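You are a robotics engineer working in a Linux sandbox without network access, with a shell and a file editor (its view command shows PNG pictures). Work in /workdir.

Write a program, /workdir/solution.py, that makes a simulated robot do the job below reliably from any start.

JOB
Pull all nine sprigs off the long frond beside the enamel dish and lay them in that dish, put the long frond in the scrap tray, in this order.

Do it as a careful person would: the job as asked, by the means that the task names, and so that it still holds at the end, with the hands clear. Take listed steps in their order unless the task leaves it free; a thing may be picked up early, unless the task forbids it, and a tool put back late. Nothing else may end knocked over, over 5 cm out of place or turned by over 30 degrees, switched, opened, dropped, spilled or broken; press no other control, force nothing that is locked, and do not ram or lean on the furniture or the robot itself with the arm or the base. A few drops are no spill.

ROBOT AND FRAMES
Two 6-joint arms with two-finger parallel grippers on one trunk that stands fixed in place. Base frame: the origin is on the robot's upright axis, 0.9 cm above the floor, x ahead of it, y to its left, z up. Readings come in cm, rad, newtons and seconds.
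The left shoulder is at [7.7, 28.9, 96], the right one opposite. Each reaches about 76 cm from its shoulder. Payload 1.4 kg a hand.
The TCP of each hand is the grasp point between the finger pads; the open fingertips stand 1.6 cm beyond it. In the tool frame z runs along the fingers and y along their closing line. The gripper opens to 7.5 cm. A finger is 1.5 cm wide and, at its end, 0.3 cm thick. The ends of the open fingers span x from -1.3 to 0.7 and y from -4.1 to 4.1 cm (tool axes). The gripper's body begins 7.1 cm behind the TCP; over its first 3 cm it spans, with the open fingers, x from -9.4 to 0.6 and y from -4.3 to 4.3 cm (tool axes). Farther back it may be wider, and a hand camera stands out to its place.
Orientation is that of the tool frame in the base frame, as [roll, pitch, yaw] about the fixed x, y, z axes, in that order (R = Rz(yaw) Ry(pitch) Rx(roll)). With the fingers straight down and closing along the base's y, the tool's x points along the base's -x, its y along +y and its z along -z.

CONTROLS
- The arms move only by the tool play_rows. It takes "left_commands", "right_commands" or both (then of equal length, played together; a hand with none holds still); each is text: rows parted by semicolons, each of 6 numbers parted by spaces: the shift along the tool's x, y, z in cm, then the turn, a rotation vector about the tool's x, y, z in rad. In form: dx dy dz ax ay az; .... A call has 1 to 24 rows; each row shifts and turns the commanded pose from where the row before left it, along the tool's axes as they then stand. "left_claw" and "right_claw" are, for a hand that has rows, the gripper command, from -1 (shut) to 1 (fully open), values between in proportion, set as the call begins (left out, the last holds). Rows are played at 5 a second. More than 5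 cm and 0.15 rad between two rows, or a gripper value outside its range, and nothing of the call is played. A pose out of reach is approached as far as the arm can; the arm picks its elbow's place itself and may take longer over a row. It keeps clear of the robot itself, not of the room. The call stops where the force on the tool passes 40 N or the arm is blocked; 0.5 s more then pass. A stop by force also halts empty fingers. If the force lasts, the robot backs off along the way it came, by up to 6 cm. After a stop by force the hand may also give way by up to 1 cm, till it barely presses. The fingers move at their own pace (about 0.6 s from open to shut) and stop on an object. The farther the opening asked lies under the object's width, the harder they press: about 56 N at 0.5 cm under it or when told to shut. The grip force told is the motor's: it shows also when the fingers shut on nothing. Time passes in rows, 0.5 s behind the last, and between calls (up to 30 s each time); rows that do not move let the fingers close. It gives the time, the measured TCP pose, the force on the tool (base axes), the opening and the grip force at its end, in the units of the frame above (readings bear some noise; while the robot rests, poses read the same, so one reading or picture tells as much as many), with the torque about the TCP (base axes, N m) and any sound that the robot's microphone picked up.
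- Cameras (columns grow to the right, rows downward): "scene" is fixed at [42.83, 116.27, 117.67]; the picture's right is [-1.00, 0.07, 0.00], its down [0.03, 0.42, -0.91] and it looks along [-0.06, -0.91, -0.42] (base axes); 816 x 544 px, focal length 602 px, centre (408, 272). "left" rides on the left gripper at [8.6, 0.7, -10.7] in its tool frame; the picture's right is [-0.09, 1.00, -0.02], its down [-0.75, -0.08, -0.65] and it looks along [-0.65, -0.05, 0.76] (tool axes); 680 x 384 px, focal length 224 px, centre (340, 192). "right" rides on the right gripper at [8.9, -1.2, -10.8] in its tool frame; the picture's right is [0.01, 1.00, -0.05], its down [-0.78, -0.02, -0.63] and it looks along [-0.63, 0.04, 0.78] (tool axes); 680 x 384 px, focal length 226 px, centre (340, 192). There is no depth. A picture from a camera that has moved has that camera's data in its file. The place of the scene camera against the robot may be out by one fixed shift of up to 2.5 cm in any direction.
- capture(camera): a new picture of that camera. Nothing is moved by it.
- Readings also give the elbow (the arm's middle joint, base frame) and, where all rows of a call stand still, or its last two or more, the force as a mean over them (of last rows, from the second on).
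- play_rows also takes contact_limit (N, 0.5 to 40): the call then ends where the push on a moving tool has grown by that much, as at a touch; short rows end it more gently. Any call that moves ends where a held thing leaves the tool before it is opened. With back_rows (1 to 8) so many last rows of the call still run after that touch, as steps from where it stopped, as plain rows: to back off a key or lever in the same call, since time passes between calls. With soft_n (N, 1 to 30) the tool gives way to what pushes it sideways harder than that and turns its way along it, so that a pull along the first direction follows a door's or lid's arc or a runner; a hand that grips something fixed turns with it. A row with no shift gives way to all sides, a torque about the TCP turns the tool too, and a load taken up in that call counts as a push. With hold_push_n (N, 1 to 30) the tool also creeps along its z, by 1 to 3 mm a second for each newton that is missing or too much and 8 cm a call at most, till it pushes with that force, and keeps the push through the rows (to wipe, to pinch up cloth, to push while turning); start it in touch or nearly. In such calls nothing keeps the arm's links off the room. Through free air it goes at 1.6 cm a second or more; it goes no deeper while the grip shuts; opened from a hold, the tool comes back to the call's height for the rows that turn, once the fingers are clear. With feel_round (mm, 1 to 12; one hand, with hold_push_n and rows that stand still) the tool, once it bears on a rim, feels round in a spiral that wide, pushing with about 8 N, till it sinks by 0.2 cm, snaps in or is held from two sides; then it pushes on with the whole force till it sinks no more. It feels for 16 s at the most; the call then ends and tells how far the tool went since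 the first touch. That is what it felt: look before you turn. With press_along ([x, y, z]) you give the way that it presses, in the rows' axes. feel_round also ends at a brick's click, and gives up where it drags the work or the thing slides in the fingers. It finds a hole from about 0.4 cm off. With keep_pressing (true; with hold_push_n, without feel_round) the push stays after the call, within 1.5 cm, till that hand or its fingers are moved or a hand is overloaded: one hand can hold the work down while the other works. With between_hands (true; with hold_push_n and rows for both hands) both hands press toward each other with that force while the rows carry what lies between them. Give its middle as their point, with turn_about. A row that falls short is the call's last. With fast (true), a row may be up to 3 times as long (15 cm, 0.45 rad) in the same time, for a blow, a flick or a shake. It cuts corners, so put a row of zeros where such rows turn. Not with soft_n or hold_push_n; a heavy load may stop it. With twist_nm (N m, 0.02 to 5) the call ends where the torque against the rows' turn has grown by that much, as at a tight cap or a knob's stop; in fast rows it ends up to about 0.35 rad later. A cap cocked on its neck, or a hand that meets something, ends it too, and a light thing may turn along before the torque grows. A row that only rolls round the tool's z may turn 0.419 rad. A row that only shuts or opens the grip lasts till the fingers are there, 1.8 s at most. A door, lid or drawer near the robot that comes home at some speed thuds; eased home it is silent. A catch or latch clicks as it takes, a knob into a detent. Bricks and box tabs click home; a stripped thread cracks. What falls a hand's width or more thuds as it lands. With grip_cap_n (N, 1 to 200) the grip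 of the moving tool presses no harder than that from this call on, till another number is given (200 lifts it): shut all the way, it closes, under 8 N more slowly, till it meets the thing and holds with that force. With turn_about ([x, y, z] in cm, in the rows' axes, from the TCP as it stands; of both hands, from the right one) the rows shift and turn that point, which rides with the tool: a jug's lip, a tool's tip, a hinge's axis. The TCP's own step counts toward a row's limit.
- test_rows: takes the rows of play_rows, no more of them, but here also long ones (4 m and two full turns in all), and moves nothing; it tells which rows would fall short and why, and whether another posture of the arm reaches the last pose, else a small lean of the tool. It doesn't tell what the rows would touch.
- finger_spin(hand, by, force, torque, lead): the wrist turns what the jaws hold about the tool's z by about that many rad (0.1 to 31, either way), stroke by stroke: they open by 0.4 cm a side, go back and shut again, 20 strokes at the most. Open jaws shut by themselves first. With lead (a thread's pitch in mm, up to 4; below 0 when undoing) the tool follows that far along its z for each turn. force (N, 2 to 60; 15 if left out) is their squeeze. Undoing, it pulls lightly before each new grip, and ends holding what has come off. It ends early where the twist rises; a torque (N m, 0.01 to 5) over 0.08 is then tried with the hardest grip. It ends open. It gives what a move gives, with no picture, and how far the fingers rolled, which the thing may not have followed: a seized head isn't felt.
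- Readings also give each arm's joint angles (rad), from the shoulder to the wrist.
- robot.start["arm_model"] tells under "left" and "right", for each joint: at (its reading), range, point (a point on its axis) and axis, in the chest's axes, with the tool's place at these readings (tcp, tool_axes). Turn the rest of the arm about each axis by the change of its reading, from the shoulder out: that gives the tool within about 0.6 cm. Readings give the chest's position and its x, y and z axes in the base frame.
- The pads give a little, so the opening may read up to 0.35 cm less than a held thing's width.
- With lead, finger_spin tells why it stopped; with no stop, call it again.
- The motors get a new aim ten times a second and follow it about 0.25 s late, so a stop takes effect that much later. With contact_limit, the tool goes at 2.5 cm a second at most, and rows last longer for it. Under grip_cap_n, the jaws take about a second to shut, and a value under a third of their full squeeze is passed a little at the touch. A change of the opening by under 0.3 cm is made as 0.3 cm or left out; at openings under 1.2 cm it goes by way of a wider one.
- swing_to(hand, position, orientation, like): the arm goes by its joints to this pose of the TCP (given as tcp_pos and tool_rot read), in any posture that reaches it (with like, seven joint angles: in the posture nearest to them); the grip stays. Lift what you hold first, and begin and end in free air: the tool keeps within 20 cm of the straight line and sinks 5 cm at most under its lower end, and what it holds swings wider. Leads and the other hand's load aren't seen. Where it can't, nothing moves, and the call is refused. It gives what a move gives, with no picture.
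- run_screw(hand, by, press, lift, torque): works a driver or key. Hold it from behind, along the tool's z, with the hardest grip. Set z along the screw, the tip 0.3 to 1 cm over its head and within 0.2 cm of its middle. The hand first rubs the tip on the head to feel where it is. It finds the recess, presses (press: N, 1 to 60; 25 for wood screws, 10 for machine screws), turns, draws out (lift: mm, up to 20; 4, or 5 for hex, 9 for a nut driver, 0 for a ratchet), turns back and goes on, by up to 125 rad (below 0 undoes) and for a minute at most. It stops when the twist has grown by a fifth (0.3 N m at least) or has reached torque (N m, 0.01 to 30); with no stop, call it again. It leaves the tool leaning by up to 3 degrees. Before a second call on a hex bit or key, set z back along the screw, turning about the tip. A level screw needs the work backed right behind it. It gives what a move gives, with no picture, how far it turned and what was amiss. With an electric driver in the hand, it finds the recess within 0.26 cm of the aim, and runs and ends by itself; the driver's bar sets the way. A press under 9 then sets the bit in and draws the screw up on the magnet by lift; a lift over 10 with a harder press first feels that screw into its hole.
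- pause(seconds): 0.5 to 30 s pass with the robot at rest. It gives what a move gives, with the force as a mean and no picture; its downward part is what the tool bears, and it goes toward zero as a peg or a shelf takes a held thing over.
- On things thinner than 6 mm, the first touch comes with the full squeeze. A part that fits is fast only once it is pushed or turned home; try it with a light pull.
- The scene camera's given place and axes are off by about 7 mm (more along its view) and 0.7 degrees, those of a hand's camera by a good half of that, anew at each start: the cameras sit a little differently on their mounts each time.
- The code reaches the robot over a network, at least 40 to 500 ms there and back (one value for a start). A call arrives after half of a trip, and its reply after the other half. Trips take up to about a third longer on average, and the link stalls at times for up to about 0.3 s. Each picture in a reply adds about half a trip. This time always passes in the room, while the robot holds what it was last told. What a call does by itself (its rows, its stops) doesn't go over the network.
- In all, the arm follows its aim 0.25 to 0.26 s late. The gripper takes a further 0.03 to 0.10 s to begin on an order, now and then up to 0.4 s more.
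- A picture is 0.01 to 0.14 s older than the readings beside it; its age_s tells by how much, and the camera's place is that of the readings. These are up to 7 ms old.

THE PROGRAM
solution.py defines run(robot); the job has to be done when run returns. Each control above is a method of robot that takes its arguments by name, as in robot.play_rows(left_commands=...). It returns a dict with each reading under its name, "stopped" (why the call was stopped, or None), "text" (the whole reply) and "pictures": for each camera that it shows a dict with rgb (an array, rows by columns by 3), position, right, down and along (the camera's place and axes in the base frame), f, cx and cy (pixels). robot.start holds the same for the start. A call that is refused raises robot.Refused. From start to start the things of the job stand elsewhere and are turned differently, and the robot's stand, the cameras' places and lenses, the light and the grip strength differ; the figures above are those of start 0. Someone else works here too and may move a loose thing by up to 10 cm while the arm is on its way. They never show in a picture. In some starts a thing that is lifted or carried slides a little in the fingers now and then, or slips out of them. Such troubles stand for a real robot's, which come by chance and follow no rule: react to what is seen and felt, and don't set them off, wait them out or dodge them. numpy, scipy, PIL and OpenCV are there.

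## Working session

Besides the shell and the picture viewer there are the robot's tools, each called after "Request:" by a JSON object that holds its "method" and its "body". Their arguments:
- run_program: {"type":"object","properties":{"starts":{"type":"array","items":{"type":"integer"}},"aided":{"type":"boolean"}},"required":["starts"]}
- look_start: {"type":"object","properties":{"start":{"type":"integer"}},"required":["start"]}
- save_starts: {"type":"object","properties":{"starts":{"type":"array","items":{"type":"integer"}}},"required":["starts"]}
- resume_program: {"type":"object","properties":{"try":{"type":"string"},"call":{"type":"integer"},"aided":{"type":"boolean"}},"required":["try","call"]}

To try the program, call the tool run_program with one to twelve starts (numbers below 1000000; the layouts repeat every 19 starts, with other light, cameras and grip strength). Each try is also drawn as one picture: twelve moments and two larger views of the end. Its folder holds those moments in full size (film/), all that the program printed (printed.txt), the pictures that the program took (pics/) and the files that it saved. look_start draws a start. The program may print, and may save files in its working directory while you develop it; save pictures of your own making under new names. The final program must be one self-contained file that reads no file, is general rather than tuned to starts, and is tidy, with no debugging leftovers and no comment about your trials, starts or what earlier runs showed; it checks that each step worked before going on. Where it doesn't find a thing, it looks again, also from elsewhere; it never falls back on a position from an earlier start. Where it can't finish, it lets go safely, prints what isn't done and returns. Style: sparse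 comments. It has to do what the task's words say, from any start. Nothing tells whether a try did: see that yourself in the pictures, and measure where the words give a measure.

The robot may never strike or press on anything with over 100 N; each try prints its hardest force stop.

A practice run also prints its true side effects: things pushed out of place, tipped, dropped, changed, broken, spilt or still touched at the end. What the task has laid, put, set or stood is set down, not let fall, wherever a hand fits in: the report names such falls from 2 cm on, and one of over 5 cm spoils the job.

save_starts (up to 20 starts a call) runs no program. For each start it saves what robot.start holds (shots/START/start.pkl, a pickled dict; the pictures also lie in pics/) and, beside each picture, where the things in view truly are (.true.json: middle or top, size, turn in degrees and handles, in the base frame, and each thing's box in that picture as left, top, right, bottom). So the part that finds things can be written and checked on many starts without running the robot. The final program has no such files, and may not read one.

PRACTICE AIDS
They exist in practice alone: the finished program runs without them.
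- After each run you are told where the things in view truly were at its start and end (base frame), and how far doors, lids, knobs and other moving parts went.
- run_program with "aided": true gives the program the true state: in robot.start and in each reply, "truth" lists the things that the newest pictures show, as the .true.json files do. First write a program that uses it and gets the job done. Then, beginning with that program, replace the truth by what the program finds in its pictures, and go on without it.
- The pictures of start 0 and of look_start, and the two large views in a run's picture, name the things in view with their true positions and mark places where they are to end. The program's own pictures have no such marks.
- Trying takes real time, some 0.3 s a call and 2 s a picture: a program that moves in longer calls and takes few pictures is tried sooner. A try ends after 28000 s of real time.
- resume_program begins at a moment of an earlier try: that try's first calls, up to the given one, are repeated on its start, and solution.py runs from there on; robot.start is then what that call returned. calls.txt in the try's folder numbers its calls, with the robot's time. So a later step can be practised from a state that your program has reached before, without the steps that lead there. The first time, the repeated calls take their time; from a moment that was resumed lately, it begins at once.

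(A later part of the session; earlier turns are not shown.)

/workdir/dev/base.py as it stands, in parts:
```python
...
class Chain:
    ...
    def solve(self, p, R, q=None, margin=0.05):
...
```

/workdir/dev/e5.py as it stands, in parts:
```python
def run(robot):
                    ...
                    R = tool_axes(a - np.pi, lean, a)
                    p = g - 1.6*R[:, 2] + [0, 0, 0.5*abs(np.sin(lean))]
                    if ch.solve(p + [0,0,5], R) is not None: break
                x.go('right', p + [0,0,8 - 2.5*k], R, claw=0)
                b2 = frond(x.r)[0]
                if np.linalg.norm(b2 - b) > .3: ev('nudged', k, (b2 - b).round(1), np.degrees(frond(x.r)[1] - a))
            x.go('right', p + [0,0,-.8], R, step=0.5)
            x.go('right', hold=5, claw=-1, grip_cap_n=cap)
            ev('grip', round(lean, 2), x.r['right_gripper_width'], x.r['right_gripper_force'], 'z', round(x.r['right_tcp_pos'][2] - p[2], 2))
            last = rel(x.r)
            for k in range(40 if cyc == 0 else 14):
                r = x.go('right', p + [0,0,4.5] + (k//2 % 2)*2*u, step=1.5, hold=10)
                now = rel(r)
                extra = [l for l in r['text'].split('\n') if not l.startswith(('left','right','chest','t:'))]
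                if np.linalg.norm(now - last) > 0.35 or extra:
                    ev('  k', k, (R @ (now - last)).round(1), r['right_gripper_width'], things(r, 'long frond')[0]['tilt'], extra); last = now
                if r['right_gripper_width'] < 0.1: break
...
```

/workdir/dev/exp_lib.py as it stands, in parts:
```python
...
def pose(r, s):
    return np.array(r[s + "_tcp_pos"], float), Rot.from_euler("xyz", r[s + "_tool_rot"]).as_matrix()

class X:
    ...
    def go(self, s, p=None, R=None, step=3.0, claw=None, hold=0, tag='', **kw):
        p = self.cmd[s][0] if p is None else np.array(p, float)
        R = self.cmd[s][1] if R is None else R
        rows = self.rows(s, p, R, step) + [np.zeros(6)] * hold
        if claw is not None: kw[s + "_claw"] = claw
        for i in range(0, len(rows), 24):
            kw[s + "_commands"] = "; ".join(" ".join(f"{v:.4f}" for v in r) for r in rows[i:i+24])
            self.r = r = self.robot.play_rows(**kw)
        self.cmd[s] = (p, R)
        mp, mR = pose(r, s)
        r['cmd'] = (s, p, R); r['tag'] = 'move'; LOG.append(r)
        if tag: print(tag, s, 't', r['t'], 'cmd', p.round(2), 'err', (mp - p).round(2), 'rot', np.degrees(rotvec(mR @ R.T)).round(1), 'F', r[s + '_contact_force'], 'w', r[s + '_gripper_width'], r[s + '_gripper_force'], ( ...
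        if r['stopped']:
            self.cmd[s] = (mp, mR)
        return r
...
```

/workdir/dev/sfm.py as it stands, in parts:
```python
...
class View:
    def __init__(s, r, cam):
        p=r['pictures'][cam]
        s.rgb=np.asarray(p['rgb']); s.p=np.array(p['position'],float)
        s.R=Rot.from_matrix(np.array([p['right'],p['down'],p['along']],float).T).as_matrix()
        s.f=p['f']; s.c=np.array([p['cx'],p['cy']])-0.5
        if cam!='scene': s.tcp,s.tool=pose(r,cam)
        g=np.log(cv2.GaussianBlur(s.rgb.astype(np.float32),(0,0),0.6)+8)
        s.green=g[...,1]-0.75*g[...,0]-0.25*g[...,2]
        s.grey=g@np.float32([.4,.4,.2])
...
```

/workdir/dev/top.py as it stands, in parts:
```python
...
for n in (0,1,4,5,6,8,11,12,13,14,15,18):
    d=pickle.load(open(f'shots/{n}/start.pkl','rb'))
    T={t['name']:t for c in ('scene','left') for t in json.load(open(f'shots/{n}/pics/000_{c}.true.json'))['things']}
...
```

View /workdir/v/a.png

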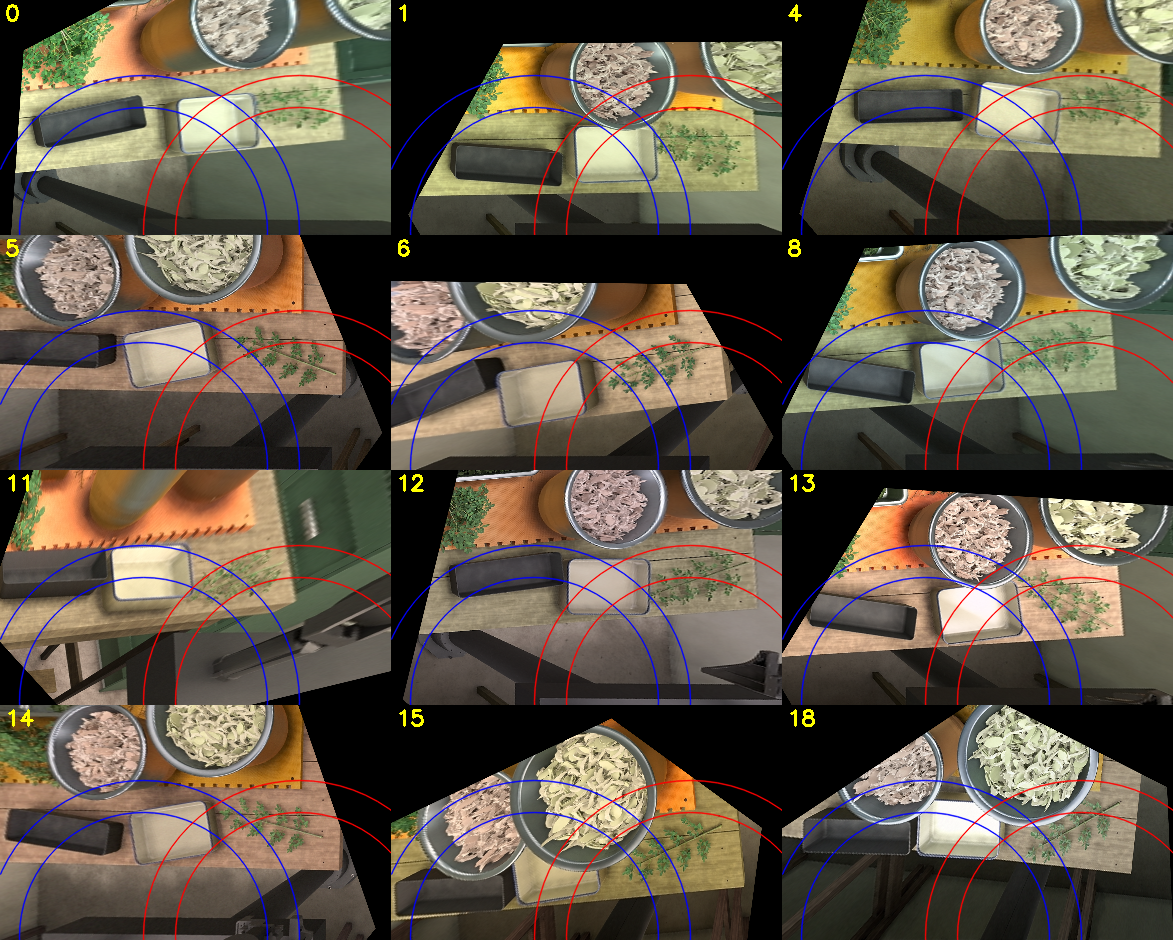

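```bash
cd /workdir; mkdir -p parts; cat > parts/p1_geom.py <<'EOF'
"""Pull the sprigs off the frond, lay them in the enamel dish, put the stem in the scrap tray.

The right hand learns the frond's shape from several pictures and holds it by its butt just
over the dish. The left hand lines up on one sprig after another by its own camera, pulls it
off and lays it down; then it takes the bare stem over. Lengths are in cm, angles in rad.
"""
import itertools

import cv2
import numpy as np
from scipy import ndimage
from scipy.optimize import least_squares
from scipy.spatial.transform import Rotation

UP = np.array([0.0, 0.0, 1.0])
FINGERS_DOWN = np.diag([-1.0, 1.0, -1.0])
FULL_OPENING = 7.5
FINGERTIP = np.array([0.0, 0.0, 1.6])


class Setback(Exception):
    """A step did not work out."""


# ---------------------------------------------------------------- geometry

def unit(v):
    v = np.asarray(v, float)
    return v / (np.linalg.norm(v, axis=-1, keepdims=True) + 1e-12)


def dot(a, b):
    return (a * b).sum(-1)


def wrap(angle):
    return (angle + np.pi) % (2 * np.pi) - np.pi


def heading(angle):
    return np.array([np.cos(angle), np.sin(angle), 0.0])


def rot(vector):
    return cv2.Rodrigues(np.array(vector, float))[0]


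def rotvec(matrix):
    return Rotation.from_matrix(matrix).as_rotvec()


def lifted(xy, z=0.0):
    xy = np.asarray(xy, float)
    return np.concatenate([xy, np.full(xy.shape[:-1] + (1,), z)], -1)


def convex(xy):
    return cv2.convexHull(np.float32(xy))[:, 0].astype(float)


def plane_grid(x_range, y_range, per_cm, z=0.0):
    x, y = np.meshgrid(np.arange(*x_range, 1 / per_cm), np.arange(*y_range, 1 / per_cm))
    return np.dstack([x, y, np.full_like(x, z)])


def blur(image, sigma):
    return cv2.GaussianBlur(np.float32(image), (0, 0), sigma)


def disc(radius):
    return cv2.getStructuringElement(cv2.MORPH_ELLIPSE, (2 * int(round(radius)) + 1,) * 2)


class Pose:
    def __init__(self, p=(0.0, 0.0, 0.0), R=np.eye(3)):
        self.p, self.R = np.array(p, float), np.array(R, float)

    @staticmethod
    def level(p, yaw):
        return Pose(p, rot(yaw * UP))

    def __call__(self, points):
        return np.asarray(points, float) @ self.R.T + self.p

    def __matmul__(self, other):
        return Pose(self(other.p), self.R @ other.R)

    @property
    def inverse(self):
        return Pose(-self.p @ self.R, self.R.T)

    @property
    def yaw(self):
        return np.arctan2(self.R[1, 0], self.R[0, 0])

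    def shifted(self, by):
        return Pose(self.p + by, self.R)

    def turned(self, vector, about):
        turn = rot(vector)
        return Pose(about + turn @ (self.p - about), turn @ self.R)

    def toward(self, other, part):
        return Pose(self.p + part * (other.p - self.p),
                    self.R @ rot(part * rotvec(self.R.T @ other.R)))


def hand_at(tips, yaw, lean=0.0, side_lean=0.0):
    """Tool pose with the fingertips at a point and the camera looking toward yaw."""
    R = rot(yaw * UP) @ rot([side_lean, 0, 0]) @ rot([0, -lean, 0]) @ FINGERS_DOWN
    return Pose(tips - R @ FINGERTIP, R)


class HandShape:
    """Boxes in the tool frame round the fingers, body, wrist and camera."""

    def __init__(self, opening):
        half = opening / 2
        boxes = np.array([
            [-3.0, 0.7, half + 0.9, -1.2, 1.0], [-6.0, 0.7, min(half + 2.0, 4.8), -4.0, -1.2],
            [-8.5, 0.7, min(half + 3.0, 4.8), -7.1, -4.0], [-9.5, 0.7, 4.6, -10.2, -7.1],
            [-8.0, -0.8, 3.6, -15.0, -10.2], [-10.0, 1.2, 5.6, -28.0, -15.0],
            [7.0, 10.6, 2.6, -12.6, -9.0], [0.0, 7.0, 1.2, -12.5, -10.0]])
        self.low = np.c_[boxes[:, 0], -boxes[:, 2], boxes[:, 3]]
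        self.high = np.c_[boxes[:, 1], boxes[:, 2], boxes[:, 4]]
        parts = np.array(list(itertools.product((0, 0.5, 1), repeat=3)))
        self.points = (self.low[:, None] + parts * (self.high - self.low)[:, None]).reshape(-1, 3)

    def distance(self, tool, points):
        local = tool.inverse(points)[:, None]
        outside = np.maximum(self.low - local, local - self.high)
        inside = np.minimum(outside.max(-1), 0)
        return (np.linalg.norm(np.maximum(outside, 0), axis=-1) + inside).min()


class Chain:
    """Closed-form inverse kinematics of one arm."""

    LEAST_ELBOW = 0.70

    def __init__(self, start, side):
        model = start["arm_model"][side]
        chest = Pose(start["chest position"], np.array(start["chest axes"]).T)
        limits = np.array(model["range"], float)
        free = limits[:, 1] > limits[:, 0]
        self.low, self.high = limits[free].T.copy()
        self.low[2] = self.LEAST_ELBOW
        points = chest(model["point"])[free]
        axes = (np.array(model["axis"], float) @ chest.R.T)[free]
        tool = chest @ Pose(model["tcp"], np.array(model["tool_axes"]).T)
        wrist = points[5] + axes[5] * dot(points[4] - points[5], axes[5])
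        self.base = np.r_[points[0, :2], points[1, 2]]
        self.offset = np.linalg.norm(points[1] - self.base)
        self.links = np.linalg.norm(np.diff(np.vstack([points[1:4], wrist]), axis=0), axis=1)
        self.wrist = tool.inverse(wrist)
        _, _, pitch, _, sway = self.wrist_frame(tool.p, tool.R)
        self.signs = np.sign(dot(axes, np.array([UP, pitch, pitch, pitch, sway, -tool.R[:, 2]])))
        self.zero = 0.0
        self.zero = np.array(model["at"], float)[free] - self.joints(tool.p, tool.R)

    def wrist_frame(self, p, R):
        wrist = p + R @ self.wrist - self.base
        radial = unit(wrist * [1, 1, 0])
        pitch = np.cross(UP, radial)
        link = unit(R[..., 2] - pitch * dot(R[..., 2], pitch)[..., None])
        return wrist, radial, pitch, link, np.cross(link, pitch)

    def joints(self, p, R):
        wrist, radial, pitch, link, sway = self.wrist_frame(p, R)
        upper, fore, last = self.links
        end = wrist - last * link
        out, up = dot(end, radial) - self.offset, end[..., 2]
        cosine = (out ** 2 + up ** 2 - upper ** 2 - fore ** 2) / (2 * upper * fore)
        elbow = np.arccos(np.clip(cosine, -1, 1)) - np.maximum(cosine - 1, 0)
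        shoulder = np.arctan2(out, up) - np.arctan2(fore * np.sin(elbow), upper + fore * np.cos(elbow))
        return self.zero + self.signs * np.stack([
            np.arctan2(radial[..., 1], radial[..., 0]), shoulder, elbow,
            np.pi - np.arctan2(dot(link, radial), -link[..., 2]) - shoulder - elbow,
            np.arcsin(np.clip(dot(R[..., 2], pitch), -1, 1)),
            np.arctan2(-dot(sway, R[..., 1]), -dot(sway, R[..., 0]))], -1)

    def slack(self, p, R):
        """Angle left to the nearest joint limit; below zero the pose is out of reach."""
        q = self.joints(p, R)
        return np.minimum(q - self.low, self.high - q).min(-1)

    def wrist_axes(self, tool):
        _, _, pitch, _, sway = self.wrist_frame(tool.p, tool.R)
        return np.array([pitch, sway, tool.R[:, 2]])


EOF
cat > parts/p2_arm.py <<'EOF'
# ---------------------------------------------------------------- robot

class View:
    """One picture with its camera, and colour measures balanced on the grey gripper."""

    def __init__(self, picture, camera, tool, opening, wrist_axes):
        self.camera, self.tool, self.opening, self.wrist_axes = camera, tool, opening, wrist_axes
        self.f = float(picture["f"])
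        self.centre = np.array([picture["cx"], picture["cy"]], float) - 0.5
        self.rgb = np.asarray(picture["rgb"])  #dbg
        logs = np.log(blur(picture["rgb"], 0.6) + 8)
        self.light = logs @ np.float32([0.4, 0.4, 0.2])
        body = self.sample(logs, tool(plane_grid((-3.5, -0.5), (-3, 3), 4, -7.2) * [0, 1, 1]
                                      + plane_grid((-2.5, 0.5), (-3, 3), 4)[..., :1] * UP))
        grey = np.nanmedian(body.reshape(-1, 3), 0)
        logs -= grey
        self.green = logs @ np.float32([-0.75, 1, -0.25])
        self.blue = logs @ np.float32([-0.6, -0.4, 1])
        self.leaf = np.clip((self.green - 0.17) / 0.24, 0, 1)
        dull = (np.abs(blur(self.green, 1)) < 0.12) & (np.abs(blur(self.blue, 1)) < 0.13)
        dull &= self.light < grey.mean() + 0.45
        self.hidden = cv2.morphologyEx(np.uint8(dull), cv2.MORPH_OPEN, disc(1)) & self.hand_outline()

    def hand_outline(self):
        mask = np.zeros(self.light.shape, np.uint8)
        half = self.opening / 2
        parts = [list(itertools.product((-9.5, 1.0), (-6, 6), (-11.5, -6.6)))]
        for side in (-1, 1):
            ends = itertools.product((-1.6, 1.1), (side * (half - 0.5), side * (half + 0.9)), (2.1,))
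            roots = itertools.product((-9.5, 1.1), (side * (half - 0.5), side * (half + 4)), (-7.1,))
            parts.append(list(ends) + list(roots))
        for corners in parts:
            cv2.fillConvexPoly(mask, np.int32(convex(self.pixels(self.tool(corners)))), 1)
        return mask

    def pixels(self, points):
        local = self.camera.inverse(points)
        return self.centre + self.f * local[..., :2] / np.maximum(local[..., 2:], 0.05)

    def rays(self, pixels):
        return unit(lifted((pixels - self.centre) / self.f, 1.0) @ self.camera.R.T)

    def sample(self, image, points):
        """The image at a grid of points in the room; nan outside the picture."""
        return cv2.remap(np.float32(image), np.float32(self.pixels(points)), None,
                         cv2.INTER_LINEAR, borderValue=(np.nan,) * 4)

    def unhidden(self, image, margin=1):
        return np.where(cv2.dilate(self.hidden, disc(margin)) > 0, np.nan, image)


class Arm:
    """Moves one arm in poses that allow for the measured skew of its wrist."""

    def __init__(self, robot, side):
        self.robot, self.side = robot, side
        self.chain = Chain(robot.start, side)
        self.skew = np.zeros(3)
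        self.camera_shift = np.zeros(3)
        self.sounds = []
        self.read(robot.start)
        self.command = self.reading

    def read(self, reply):
        angles = reply[self.side + "_tool_rot"]
        self.reading = Pose(reply[self.side + "_tcp_pos"], Rotation.from_euler("xyz", angles).as_matrix())
        self.opening = float(reply[self.side + "_gripper_width"])
        for line in reply["text"].splitlines():
            if line.startswith("heard:"):
                self.sounds += line[6:].replace(",", " ").split()
                note("     HEARD", self.side, line)  #dbg

    def skewed(self, pose, way=1):
        return pose.turned(way * self.skew @ self.chain.wrist_axes(pose), pose.p)

    @property
    def pose(self):
        return self.skewed(self.reading)

    @property
    def aim(self):
        return self.skewed(self.command)

    def slack(self, pose):
        pose = self.skewed(pose, -1)
        return float(self.chain.slack(pose.p, pose.R))

    def play(self, rows, **options):
        text = "; ".join(" ".join(f"{value:.5f}" for value in row) for row in rows)
        reply = self.robot.play_rows(**{self.side + "_commands": text}, **options)
        self.read(reply)
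        if reply["stopped"]:
            note("     STOPPED", self.side, reply["stopped"])  #dbg
            self.command = self.reading
        return not reply["stopped"]

    def move(self, pose, speed=15.0):
        """Go straight to a pose; False if the robot stopped on the way."""
        start, goal = self.command, self.skewed(pose, -1)
        shift, turn = goal.p - start.p, rotvec(start.R.T @ goal.R)
        turn_step = min(0.13, 0.012 * speed)
        count = int(np.ceil(max(np.linalg.norm(shift) * 5 / speed, np.linalg.norm(turn) / turn_step, 1)))
        rows = [np.r_[shift @ start.toward(goal, i / count).R, turn] / count for i in range(count)]
        for first in range(0, count, 24):
            self.command = start.toward(goal, min(first + 24, count) / count)
            if not self.play(rows[first:first + 24]):
                return False
        if np.linalg.norm(self.reading.p - goal.p) > 1.3: note("     SHORT", self.side, self.reading.p - goal.p, self.slack(pose))  #dbg
        return True

    def shift(self, by, speed=6.0):
        return self.move(self.aim.shifted(by), speed)

    def settle(self, pose, speed=6.0, within=0.12, tries=4):
        """Go to a pose and work off the lag that the joints' friction leaves."""
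        if np.linalg.norm(pose.p - self.pose.p) > 1.5 and not self.move(pose, speed):
            return False
        for attempt in range(tries):
            miss = pose.p - self.pose.p
            turn = np.linalg.norm(rotvec(self.aim.R.T @ pose.R))
            if np.abs(miss).max() < within and turn < 0.015:
                break
            lead = np.clip(self.aim.p + miss * (0.8 if attempt > 1 else 1) - pose.p, -1.3, 1.3)
            if not self.move(pose.shifted(lead), speed):
                return False
        return np.linalg.norm(pose.p - self.pose.p) < 0.6

    def touch_down(self, deepest):
        """Sink in small steps till the hand stops following, then take the push off."""
        held_up = 0
        while self.command.p[2] > deepest - 1.2 and held_up < 2:
            before = self.reading.p[2]
            self.shift(-0.25 * UP)
            stuck = before - self.reading.p[2] < 0.07 and self.reading.p[2] - self.command.p[2] > 0.3
            held_up = held_up + 1 if stuck else 0
        self.shift((self.reading.p[2] - self.command.p[2] - 0.15) * UP)
        return held_up == 2

    def open(self, width):
        claw = float(np.clip(2 * width / FULL_OPENING - 1, -1, 1))
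        self.play([np.zeros(6)] * 2, **{self.side + "_claw": claw})

    def grip(self, force):
        for _ in range(3):
            before = self.opening
            self.play([np.zeros(6)] * 2, grip_cap_n=force, **{self.side + "_claw": -1})
            if abs(self.opening - before) < 0.12:
                break
        return self.opening

    def look(self):
        picture = self.robot.capture(camera=self.side)["pictures"][self.side]
        return self.view(picture)

    def view(self, picture):
        axes = Rotation.from_matrix(np.array([picture[k] for k in ("right", "down", "along")], float).T)
        mount = (self.reading.inverse @ Pose(picture["position"], axes.as_matrix())).shifted(self.camera_shift)
        tool = self.pose
        return View(picture, tool @ mount, tool, self.opening, self.chain.wrist_axes(tool))

    def viewpoint(self, spot, yaw, height, ahead=0.35):
        """A reachable pose whose camera, that high over a spot, sees it that far off the tool's z."""
        outward = np.cross(unit((spot - self.chain.base) * [1, 1, 0]), UP)
        for lean in np.arange(-0.15, 1.0, 0.05):
            R = rot(lean * outward) @ rot(yaw * UP) @ FINGERS_DOWN
            ray = R @ [-np.sin(ahead), 0, np.cos(ahead)]
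            pose = Pose(spot + ray * height / ray[2] - R @ [8.8, 0, -10.8], R)
            if self.slack(pose) > 0.06:
                return pose
        return None

    def look_at(self, spot, yaw, height, ahead=0.35):
        pose = self.viewpoint(np.asarray(spot, float), yaw, height, ahead)
        if pose is None:
            return None
        self.move(pose)
        return self.look()


EOF
cat > dev/hdr.py <<'EOF'
import pickle, time, warnings, glob, json, sys
np.set_printoptions(linewidth=200, suppress=True, precision=2)
def note(*a): print(*[np.round(x, 2) if isinstance(x, (float, np.floating)) else x for x in a])
def load(path):
    L = pickle.load(open(path + '/log.pkl', 'rb')); cur = {}; out = []
    for r in L:
        cur = {**cur, **r}; out.append(cur)
    return out
def things(r, name): return [x for x in r['truth'] if x['name'] == name]
def true_frond(r):
    f = things(r, 'long frond')[0]; a = np.radians(f['yaw'])
    return Pose.level(np.array(f['centre']) - 16.5*heading(a) - .3*UP, a)
class Fake:
    def __init__(s, start): s.start = start
def view_of(arm, r):
    arm.read({**r, 'text': ''}); return arm.view(r['pictures'][arm.side])
def u8(x, lo, hi):
    return cv2.cvtColor(np.uint8(np.clip((np.nan_to_num(np.float32(x), nan=lo) - lo) / (hi - lo), 0, 1) * 255), cv2.COLOR_GRAY2BGR)
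def sheet(ims, cols, path='v/a.png', scale=1):
    h = max(i.shape[0] for i in ims); w = max(i.shape[1] for i in ims)
    ims = [np.pad(i, ((0, h - i.shape[0]), (0, w - i.shape[1]), (0, 0))) for i in ims]
    while len(ims) % cols: ims.append(ims[0] * 0)
    o = np.vstack([np.hstack(ims[i:i + cols]) for i in range(0, len(ims), cols)])
    cv2.imwrite(path, cv2.resize(o, None, fx=scale, fy=scale, interpolation=cv2.INTER_AREA if scale < 1 else cv2.INTER_CUBIC))
EOF
cat > dev/env.py <<'EOF'
import glob
for f in sorted(glob.glob('/workdir/parts/p*.py')): exec(compile(open(f).read(), f, 'exec'))
exec(open('/workdir/dev/hdr.py').read())
EOF
cat > dev/t1.py <<'EOF'
exec(open('dev/env.py').read())
ims=[];tips=[]
for n in (4,5,6,11,13):
    L=load(f'runs/007_start{n}');A={s:Arm(Fake(L[0]),s) for s in('left','right')};e=[]
    for r in L:
        for s,a in A.items():
            a.read({**r,'text':''});e.append(a.chain.joints(a.reading.p,a.reading.R)-np.delete(r[s+'_joint angles'],2))
    print(n,np.abs(e).max(0)*1000)
    v=view_of(A['right'],[r for r in L if r['tag']=='survey'][3])
    w=view_of(A['left'],[r for r in L if r['tag']=='dish'][0])
    if n in(4,6,11):
        ims+=[np.dstack([v.hidden*255,v.leaf*255,np.clip(v.blue*800,0,255)]).astype(np.uint8),np.dstack([w.hidden*255,w.leaf*255,np.clip(w.blue*800,0,255)]).astype(np.uint8)]
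    g=plane_grid((-5.5,5.5),(-2,3),61);P=w.tool(np.dstack([g[...,2]+.0,g[...,0],g[...,1]]))
    t=np.uint8(np.nan_to_num(w.sample(w.rgb[...,::-1],P)))
    for y in(-3.75,3.75): cv2.circle(t,(int((y+5.5)*61),int(3.6*61)),2,(0,0,255),-1)
    tips.append(t[::-1])
sheet(ims+tips[:2],2,scale=.8)
EOF
python3 dev/t1.py
```

```text
4 [1.46 3.83 6.18 3.28 1.97 3.07]
5 [1.57 5.64 7.55 3.13 1.71 2.29]
6 [2.36 2.14 3.52 3.24 2.05 2.53]
11 [ 1.8  11.55 21.72 12.62  2.31  1.91]
13 [2.22 4.21 6.52 2.73 1.74 2.36]
```

View /workdir/v/a.png

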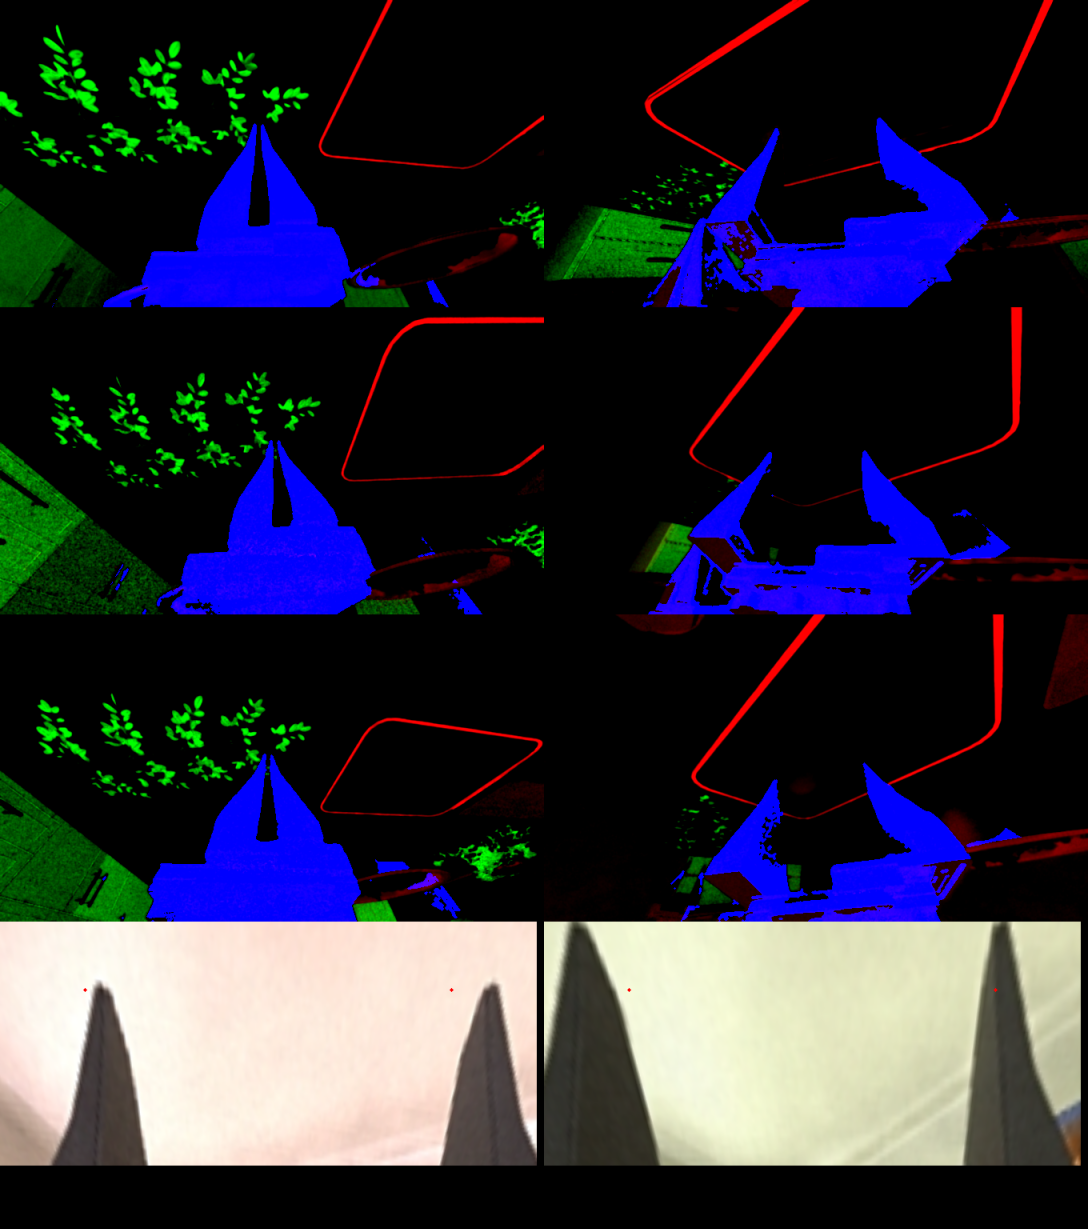

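```bash
cd /workdir; cat > dev/t2.py <<'EOF'
exec(open('dev/env.py').read())
ims=[]
for n in (4,5,6,11,13):
    L=load(f'runs/007_start{n}');a=Arm(Fake(L[0]),'right')
    v=view_of(a,[r for r in L if r['tag']=='survey'][1])
    F=true_frond(L[0]);P=F(plane_grid((-3,41),(-10,10),11,.3))
    g=v.sample(v.unhidden(v.green),P);b=v.sample(v.blue,P);l=v.sample(v.light,P)
    w=view_of(a,[r for r in L if r['tag']=='over'][0]);D=np.array(things(L[0],'enamel dish')[0]['centre'])+plane_grid((-4,4),(-4,4),2)
    print(n,np.nanpercentile(g,[5,25,50,70,80,85,90,95,99]),'dish',np.nanmedian(w.sample(w.green,D)).round(2),np.nanmedian(w.sample(w.blue,D)).round(2),'bench blue',np.nanmedian(b).round(2),'leaf blue',np.nanmedian(b[g>.3]).round(2),'light',np.nanmedian(l).round(2),np.nanmedian(l[g>.3]).round(2))
    ims+=[u8(g,-.2,.4),u8(b,-.7,0),u8(l,4,5.5)]
sheet(ims[:12],3)
EOF
python3 dev/t2.py
```

```text
4 [0.02 0.03 0.03 0.07 0.15 0.23 0.33 0.39 0.45] dish 0.04 -0.11 bench blue -0.25 leaf blue -0.26 light 5.09 4.66
5 [-0.07 -0.06 -0.05  0.    0.12  0.18  0.28  0.34  0.4 ] dish 0.02 -0.07 bench blue -0.25 leaf blue -0.23 light 5.03 4.6
6 [-0.02 -0.02 -0.01  0.02  0.11  0.17  0.27  0.34  0.4 ] dish 0.01 -0.15 bench blue -0.27 leaf blue -0.14 light 5.08 4.46
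11 [-0.01 -0.    0.01  0.03  0.14  0.21  0.3   0.37  0.42] dish 0.03 -0.07 bench blue -0.21 leaf blue -0.18 light 5.03 4.77
13 [-0.07 -0.07 -0.06 -0.01  0.11  0.19  0.3   0.39  0.45] dish 0.0 -0.1 bench blue -0.21 leaf blue -0.23 light 5.16 4.68
```

View /workdir/v/a.png

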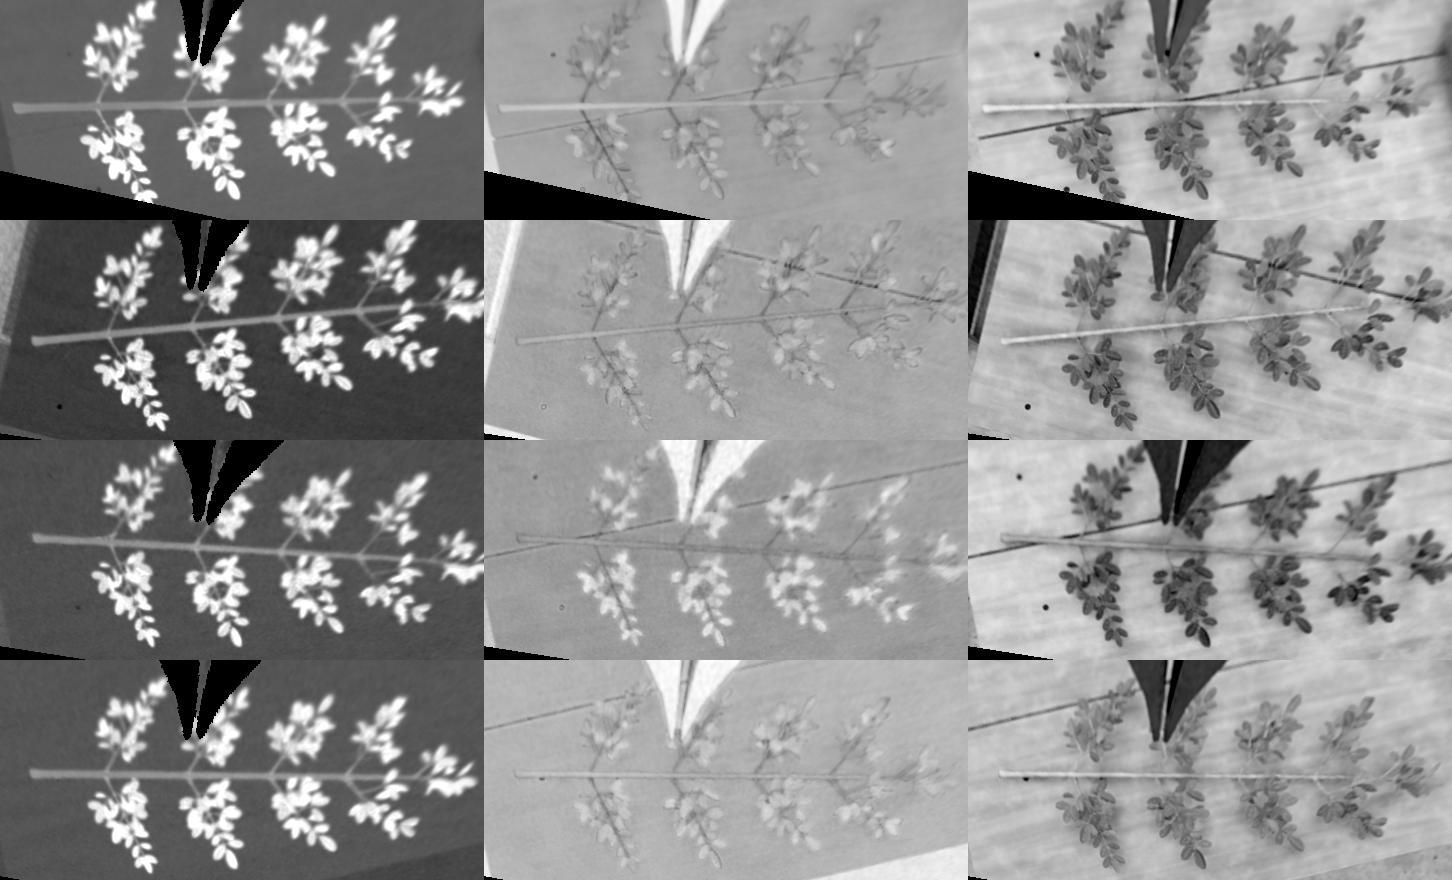

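```bash
cd /workdir; python3 - <<'EOF'
s=open('parts/p2_arm.py').read()
s=s.replace("self.leaf = np.clip((self.green - 0.17) / 0.24, 0, 1)","self.leaf = np.clip((self.green - 0.08) / 0.26, 0, 1)")
a=s.index("        body = self.sample(logs"); b=s.index("        logs -= grey")
s=s[:a]+"""        body = tool(plane_grid((-3.5, -1.5), (-2.5, 2.5), 4, -9.3))
        grey = np.nanmedian(self.sample(logs, body).reshape(-1, 3), 0)
"""+s[b:]
s=s.replace("""        dull &= self.light < grey.mean() + 0.45
""","""        self.light -= grey.mean()
        dull &= self.light < 0.45
""")
s=s.replace("""        shift, turn = goal.p - start.p, rotvec(start.R.T @ goal.R)
        turn_step = min(0.13, 0.012 * speed)
        count = int(np.ceil(max(np.linalg.norm(shift) * 5 / speed, np.linalg.norm(turn) / turn_step, 1)))
        rows = [np.r_[shift @ start.toward(goal, i / count).R, turn] / count for i in range(count)]
        for first in range(0, count, 24):
            self.command = start.toward(goal, min(first + 24, count) / count)
""","""        turn = 8 * max(np.linalg.norm(rotvec(a.R.T @ b.R)) for a, b in itertools.pairwise(hand_path(start, goal, 8)))
        count = int(np.ceil(max(np.linalg.norm(goal.p - start.p) * 5 / speed, turn / min(0.13, 0.012 * speed), 1)))
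        path = hand_path(start, goal, count)
        rows = [np.r_[(b.p - a.p) @ a.R, rotvec(a.R.T @ b.R)] for a, b in itertools.pairwise(path)]
        for first in range(0, count, 24):
            self.command = path[min(first + 24, count)]
""")
open('parts/p2_arm.py','w').write(s)
s=open('parts/p1_geom.py').read()
a=s.index("    def toward(self"); b=s.index("def hand_at")
s=s[:a].rstrip()+"\n\n\n"+s[b:]
s=s.replace("class HandShape:",'''def hand_yaw(tool):
    return np.arctan2(-tool.R[1, 0] - tool.R[0, 1], tool.R[1, 1] - tool.R[0, 0])


def hand_path(start, goal, count):
    """Poses along a straight line; the hand turns by way of facing ahead, as its wrist needs."""
    yaws = hand_yaw(start), hand_yaw(goal)
    first, last = (rot(-yaw * UP) @ pose.R for yaw, pose in zip(yaws, (start, goal)))
    tilt = rotvec(first.T @ last)
    return [Pose(start.p + part * (goal.p - start.p), rot(yaw * UP) @ first @ rot(part * tilt))
            for part, yaw in zip(np.linspace(0, 1, count + 1), np.linspace(*yaws, count + 1))]


class HandShape:''')
open('parts/p1_geom.py','w').write(s)
EOF
cat > parts/p3_vessel.py <<'EOF'
# ---------------------------------------------------------------- camera calibration, dish and tray

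def fingertip_shift(views):
    """How far the camera sits from its stated mount, judged by the wide-open fingertips."""
    view, per_cm = views[0], 40
    light = np.max([v.light for v in views], 0)
    tips, rays = [], []
    for side in (-1, 1):
        tip = np.array([0.2, side * (view.opening / 2 + 0.13), FINGERTIP[2]])
        grid = tip + plane_grid((-3, 3), (-4, 3), per_cm)[..., [2, 0, 1]]
        patch = np.exp(np.nan_to_num(view.sample(light, view.tool(grid)), nan=1.0))
        across, along, _ = np.moveaxis(plane_grid((-1, 1), (-1.4, 0.5), per_cm), -1, 0)
        wedge = (along < 0) & (np.abs(across - 0.1 * side * along) < 0.15 - 0.25 * along)
        fit = cv2.matchTemplate(np.minimum(patch, 2.2), -blur(wedge, 3), cv2.TM_CCOEFF_NORMED)
        _, score, _, (left, top) = cv2.minMaxLoc(fit)
        window = np.s_[top:top + wedge.shape[0], left:left + wedge.shape[1]]
        level = (np.median(patch[window][wedge]) + np.median(patch[window][along > 0.2])) / 2
        parts, _ = ndimage.label(patch[window] < level)
        finger = grid[window][parts == np.bincount(parts[wedge], minlength=2)[1:].argmax() + 1]
        if score < 0.7 or len(finger) == 0:
            return None
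        end = finger[finger[:, 2] > finger[:, 2].max() - 0.15]
        tips.append(tip)
        rays.append(np.r_[end[:, :2].mean(0), end[:, 2].max()])
    camera = view.tool.inverse(view.camera.p)
    across = [np.eye(3) - np.outer(ray, ray) for ray in unit(rays - camera)]
    return np.linalg.solve(sum(across), sum(a @ tip for a, tip in zip(across, tips))) - camera


def best_placement(image, grid, template, yaws):
    """Slide and turn template(xy), which is centred on the origin, over an image of a plane grid."""
    step = grid[0, 1, 0] - grid[0, 0, 0]
    half = int(26 / step)
    patch = np.dstack(np.meshgrid(*[step * np.arange(-half, half + 1)] * 2))
    padded = np.pad(np.float32(np.nan_to_num(image)), half)
    best = (-np.inf, None, 0.0)
    for yaw in yaws:
        weights = np.float32(template(patch @ rot(yaw * UP)[:2, :2]))
        _, score, _, (column, row) = cv2.minMaxLoc(cv2.matchTemplate(padded, weights, cv2.TM_CCORR))
        if score > best[0]:
            best = (score, grid[row, column], yaw)
    return best[0], Pose.level(*best[1:])


class Vessel:
    """A shallow rounded box; its frame lies under its middle, with x along its length."""

    half = corner = height = None
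    floor = 0.4

    def edge_distance(self, xy):
        beyond = np.abs(xy[..., :2]) - self.half + self.corner
        return np.linalg.norm(np.maximum(beyond, 0), axis=-1) + np.minimum(beyond.max(-1), 0) - self.corner

    def outline(self):
        points, normals = [], []
        for quarter in range(4):
            out, along = heading(quarter * np.pi / 2), heading((quarter + 1) * np.pi / 2)
            inner = lifted(self.half - self.corner)
            first, last = (out - along) * inner, (out + along) * inner
            line = np.linspace(first, last, int(np.linalg.norm(last - first) / 0.6))
            bend = [heading((quarter + part) * np.pi / 2) for part in (0.25, 0.5, 0.75)]
            points += list(line) + [last] * len(bend)
            normals += [out] * len(line) + bend
        return np.array(points) + self.corner * np.array(normals), np.array(normals)

    def find(self, view, heights, x_range=(15, 80), y_range=(-35, 100)):
        """Search a stretch of the bench at the given heights; None if the vessel isn't seen."""
        found = []
        for z in heights:
            grid = plane_grid(x_range, y_range, 2, z)
            found.append(best_placement(self.evidence(view, grid), grid, self.template,
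                                        np.radians(np.arange(10, 171, 4))))
        return self.fit(view, max(found, key=lambda item: item[0])[1], tilt=0.05, lift=3.0)

    def fit(self, view, pose, tilt=0.02, lift=0.7):
        """Draw a pose onto the vessel's edge in a picture; None if too little of the edge agrees."""
        outline, normals = self.outline()
        spread = np.array([3.0, 3.0, lift, tilt, tilt, 0.1])

        def moved(x):
            return pose.turned(x[3:] * spread[3:], view.tool.p).shifted(x[:3] * spread[:3])

        x = np.zeros(6)
        for search in (2.6, 1.4, 0.7):
            now = moved(x)
            points = self.visible_edge(outline, normals, now.inverse(view.camera.p))
            offsets = np.arange(-search, search, 0.04)
            response = self.edge_response(view, now(points[:, None] + offsets[:, None] * normals[:, None]))
            in_view = np.isfinite(response[:, np.abs(offsets) < 0.5]).all(1)
            response = np.nan_to_num(response)
            seen = in_view & (response.max(1) > 1)
            if seen.sum() < 30:
                return None
            near_peak = np.abs(offsets - offsets[response.argmax(1), None]) < 0.4
            weight = np.maximum(response - response.max(1, keepdims=True) / 2, 1e-9) * near_peak
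            edge = view.pixels(now(points + (weight @ offsets / weight.sum(1))[:, None] * normals))[seen]
            along = view.pixels(now(points + 0.1 * np.cross(UP, normals))) - view.pixels(now(points))
            across = unit(along[:, ::-1] * [1, -1])[seen]

            def misses(x):
                return dot(view.pixels(moved(x)(points[seen])) - edge, across)

            x = least_squares(lambda x: np.r_[softened(misses(x), 2.5 * search) / 1.5, x], x).x
        agree = np.abs(misses(x)) < 2.0
        sides = np.abs(normals[seen][agree]).sum(0)[:2]
        self.last = (agree.sum(), in_view.sum(), np.abs(misses(x))[agree].mean().round(2), edge[agree])  #dbg
        return moved(x) if agree.sum() > 0.65 * in_view.sum() and sides.min() > 7 else None


class Dish(Vessel):
    """Known by its blue rim."""

    half, corner, height = np.array([14.35, 9.85]), 2.4, 2.9

    def evidence(self, view, grid):
        ridge = cv2.morphologyEx(view.blue, cv2.MORPH_TOPHAT, disc(6)) > 0.12
        return blur(np.nan_to_num(view.sample(cv2.dilate(np.uint8(ridge & (view.blue > 0.05)), disc(1)),
                                              grid + self.height * UP)), 1.5)

    def template(self, xy):
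        distance = np.abs(self.edge_distance(xy))
        return (distance < 0.6) - 0.2 * ((distance > 2) & (distance < 4))

    def visible_edge(self, outline, normals, camera):
        return outline + self.height * UP

    def edge_response(self, view, lines):
        return (view.sample(view.unhidden(view.blue, 3), lines) + 0.05) / 0.12


class Tray(Vessel):
    """Known by its dark shape on the bench."""

    half, corner, height = np.array([19.0, 6.0]), 1.8, 3.5

    def darkness(self, view):
        dark = np.clip((0.85 - view.light) / 0.4, 0, 1) * np.clip((view.blue + 0.17) / 0.1, 0, 1)
        return np.where(view.hand_outline() > 0, np.nan, dark * np.clip((0.2 - view.green) / 0.1, 0, 1))

    def evidence(self, view, grid):
        return view.sample(self.darkness(view), grid + self.height / 2 * UP) - 0.5

    def template(self, xy):
        distance = self.edge_distance(xy)
        return (distance < 0) - 1.2 * ((distance > 1.5) & (distance < 4.5))

    def visible_edge(self, outline, normals, camera):
        return outline + self.height * UP * (dot(camera - outline, normals) < 0)[:, None]

    def edge_response(self, view, lines):
        dark = view.sample(self.darkness(view), lines)
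        return -50 * ndimage.gaussian_filter1d(dark, 3, axis=1, order=1, mode="nearest")


def wrist_skew(views, poses):
    """The turn about the wrist's axes that brings sightings of one thing level and together."""
    def misses(x):
        out = [x[:3] / 0.08]
        for view, pose in zip(views, poses):
            pose = pose.turned(x[:3] @ view.wrist_axes, view.tool.p)
            out += [(pose.p - x[3:6]) / 0.3, rotvec(pose.R @ rot(-x[6] * UP)) / 0.012]
        return np.concatenate(out)

    x = least_squares(misses, np.r_[0, 0, 0, poses[-1].p, poses[-1].yaw]).x
    note("   skew", np.degrees(x[:3]), "misses", np.abs(misses(x)).max())  #dbg
    return x[:3], Pose.level(x[3:6], x[6]), np.abs(misses(x)).max() < 4


EOF
cat > dev/t3.py <<'EOF'
exec(open('dev/env.py').read())
S=[]
for n in range(39):
    d=pickle.load(open(f'shots/{n}/start.pkl','rb'))
    for s in('left','right'):
        sh=fingertip_shift([view_of(Arm(Fake(d),s),d)])
        if sh is not None: S.append(sh)
S=np.array(S);print(len(S),np.median(S,0),S.mean(0),S.std(0),np.abs(S).max(0))
ims=[]
for n in (4,5,6,11,13):
    L=load(f'runs/007_start{n}');a=Arm(Fake(L[0]),'left');D=Dish();T=Tray()
    R=[r for r in L if r['tag'] in('dish','tray')]
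    print(n,'single',[fingertip_shift([view_of(a,r)]) for r in R[:2]+R[-1:]])
    a.camera_shift=fingertip_shift([view_of(a,r) for r in R]);print('  shift',a.camera_shift)
    V=[view_of(a,r) for r in [L[0]]+R];t0=time.time();P=[]
    for v in V:
        P.append(D.find(v,(71,73,75,77,79)))
        if P[-1]: print('   ',P[-1].p,np.degrees(P[-1].yaw).round(1),np.degrees(P[-1].R[:2,2]),*D.last[:3])
    a.skew,dish,ok=wrist_skew([v for v,p in zip(V,P) if p],[p for p in P if p])
    t=things(L[0],'enamel dish')[0];print('  dish err',dish.p-t['centre']+[0,0,1.5],(np.degrees(dish.yaw)-t['yaw']).round(1),'t',round(time.time()-t0,1))
    v=view_of(a,R[-1]);p=T.find(v,[dish.p[2]]);t=things(R[-1],'scrap tray')[-1]
    if p: print('  tray err',p.p-t['centre']+[0,0,1.8],(np.degrees(p.yaw)-t['yaw']).round(1),np.degrees(p.R[:2,2]),*T.last[:3],t['size'])
    for O,v,p in((T,v,p),(D,V[1],P[1])):
        im=v.rgb[...,::-1].copy();o,nr=O.outline()
        if p:
            for q in v.pixels(p(O.visible_edge(o,nr,p.inverse(v.camera.p)))): cv2.circle(im,tuple(np.int32(np.round(q))),0,(0,0,255))
        ims.append(im[:260])
sheet(ims[:4],2,scale=1.1)
EOF
python3 dev/t3.py
```

```text
15 [-0.35 -0.09  0.16] [-0.39 -0.08  0.19] [0.33 0.25 0.45] [1.16 0.44 1.15]
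4 single [array([-0.04, -0.56,  0.27]), array([-0.05, -0.44,  0.19]), array([ 0.01, -0.4 ,  0.27])]
  shift None/workdir/parts/p2_arm.py:14: RuntimeWarning: All-NaN slice encountered
  grey = np.nanmedian(self.sample(logs, body).reshape(-1, 3), 0)
Traceback (most recent call last):
  File "/workdir/dev/t3.py", line 15, in <module>
    V=[view_of(a,r) for r in [L[0]]+R];t0=time.time();P=[]
       ~~~~~~~^^^^^
  File "<string>", line 16, in view_of
  File "/workdir/parts/p2_arm.py", line 157, in view
    mount = (self.reading.inverse @ Pose(picture["position"], axes.as_matrix())).shifted(self.camera_shift)
  File "/workdir/parts/p1_geom.py", line 97, in shifted
    return Pose(self.p + by, self.R)
                ~~~~~~~^~~~
TypeError: unsupported operand type(s) for +: 'float' and 'NoneType'
```

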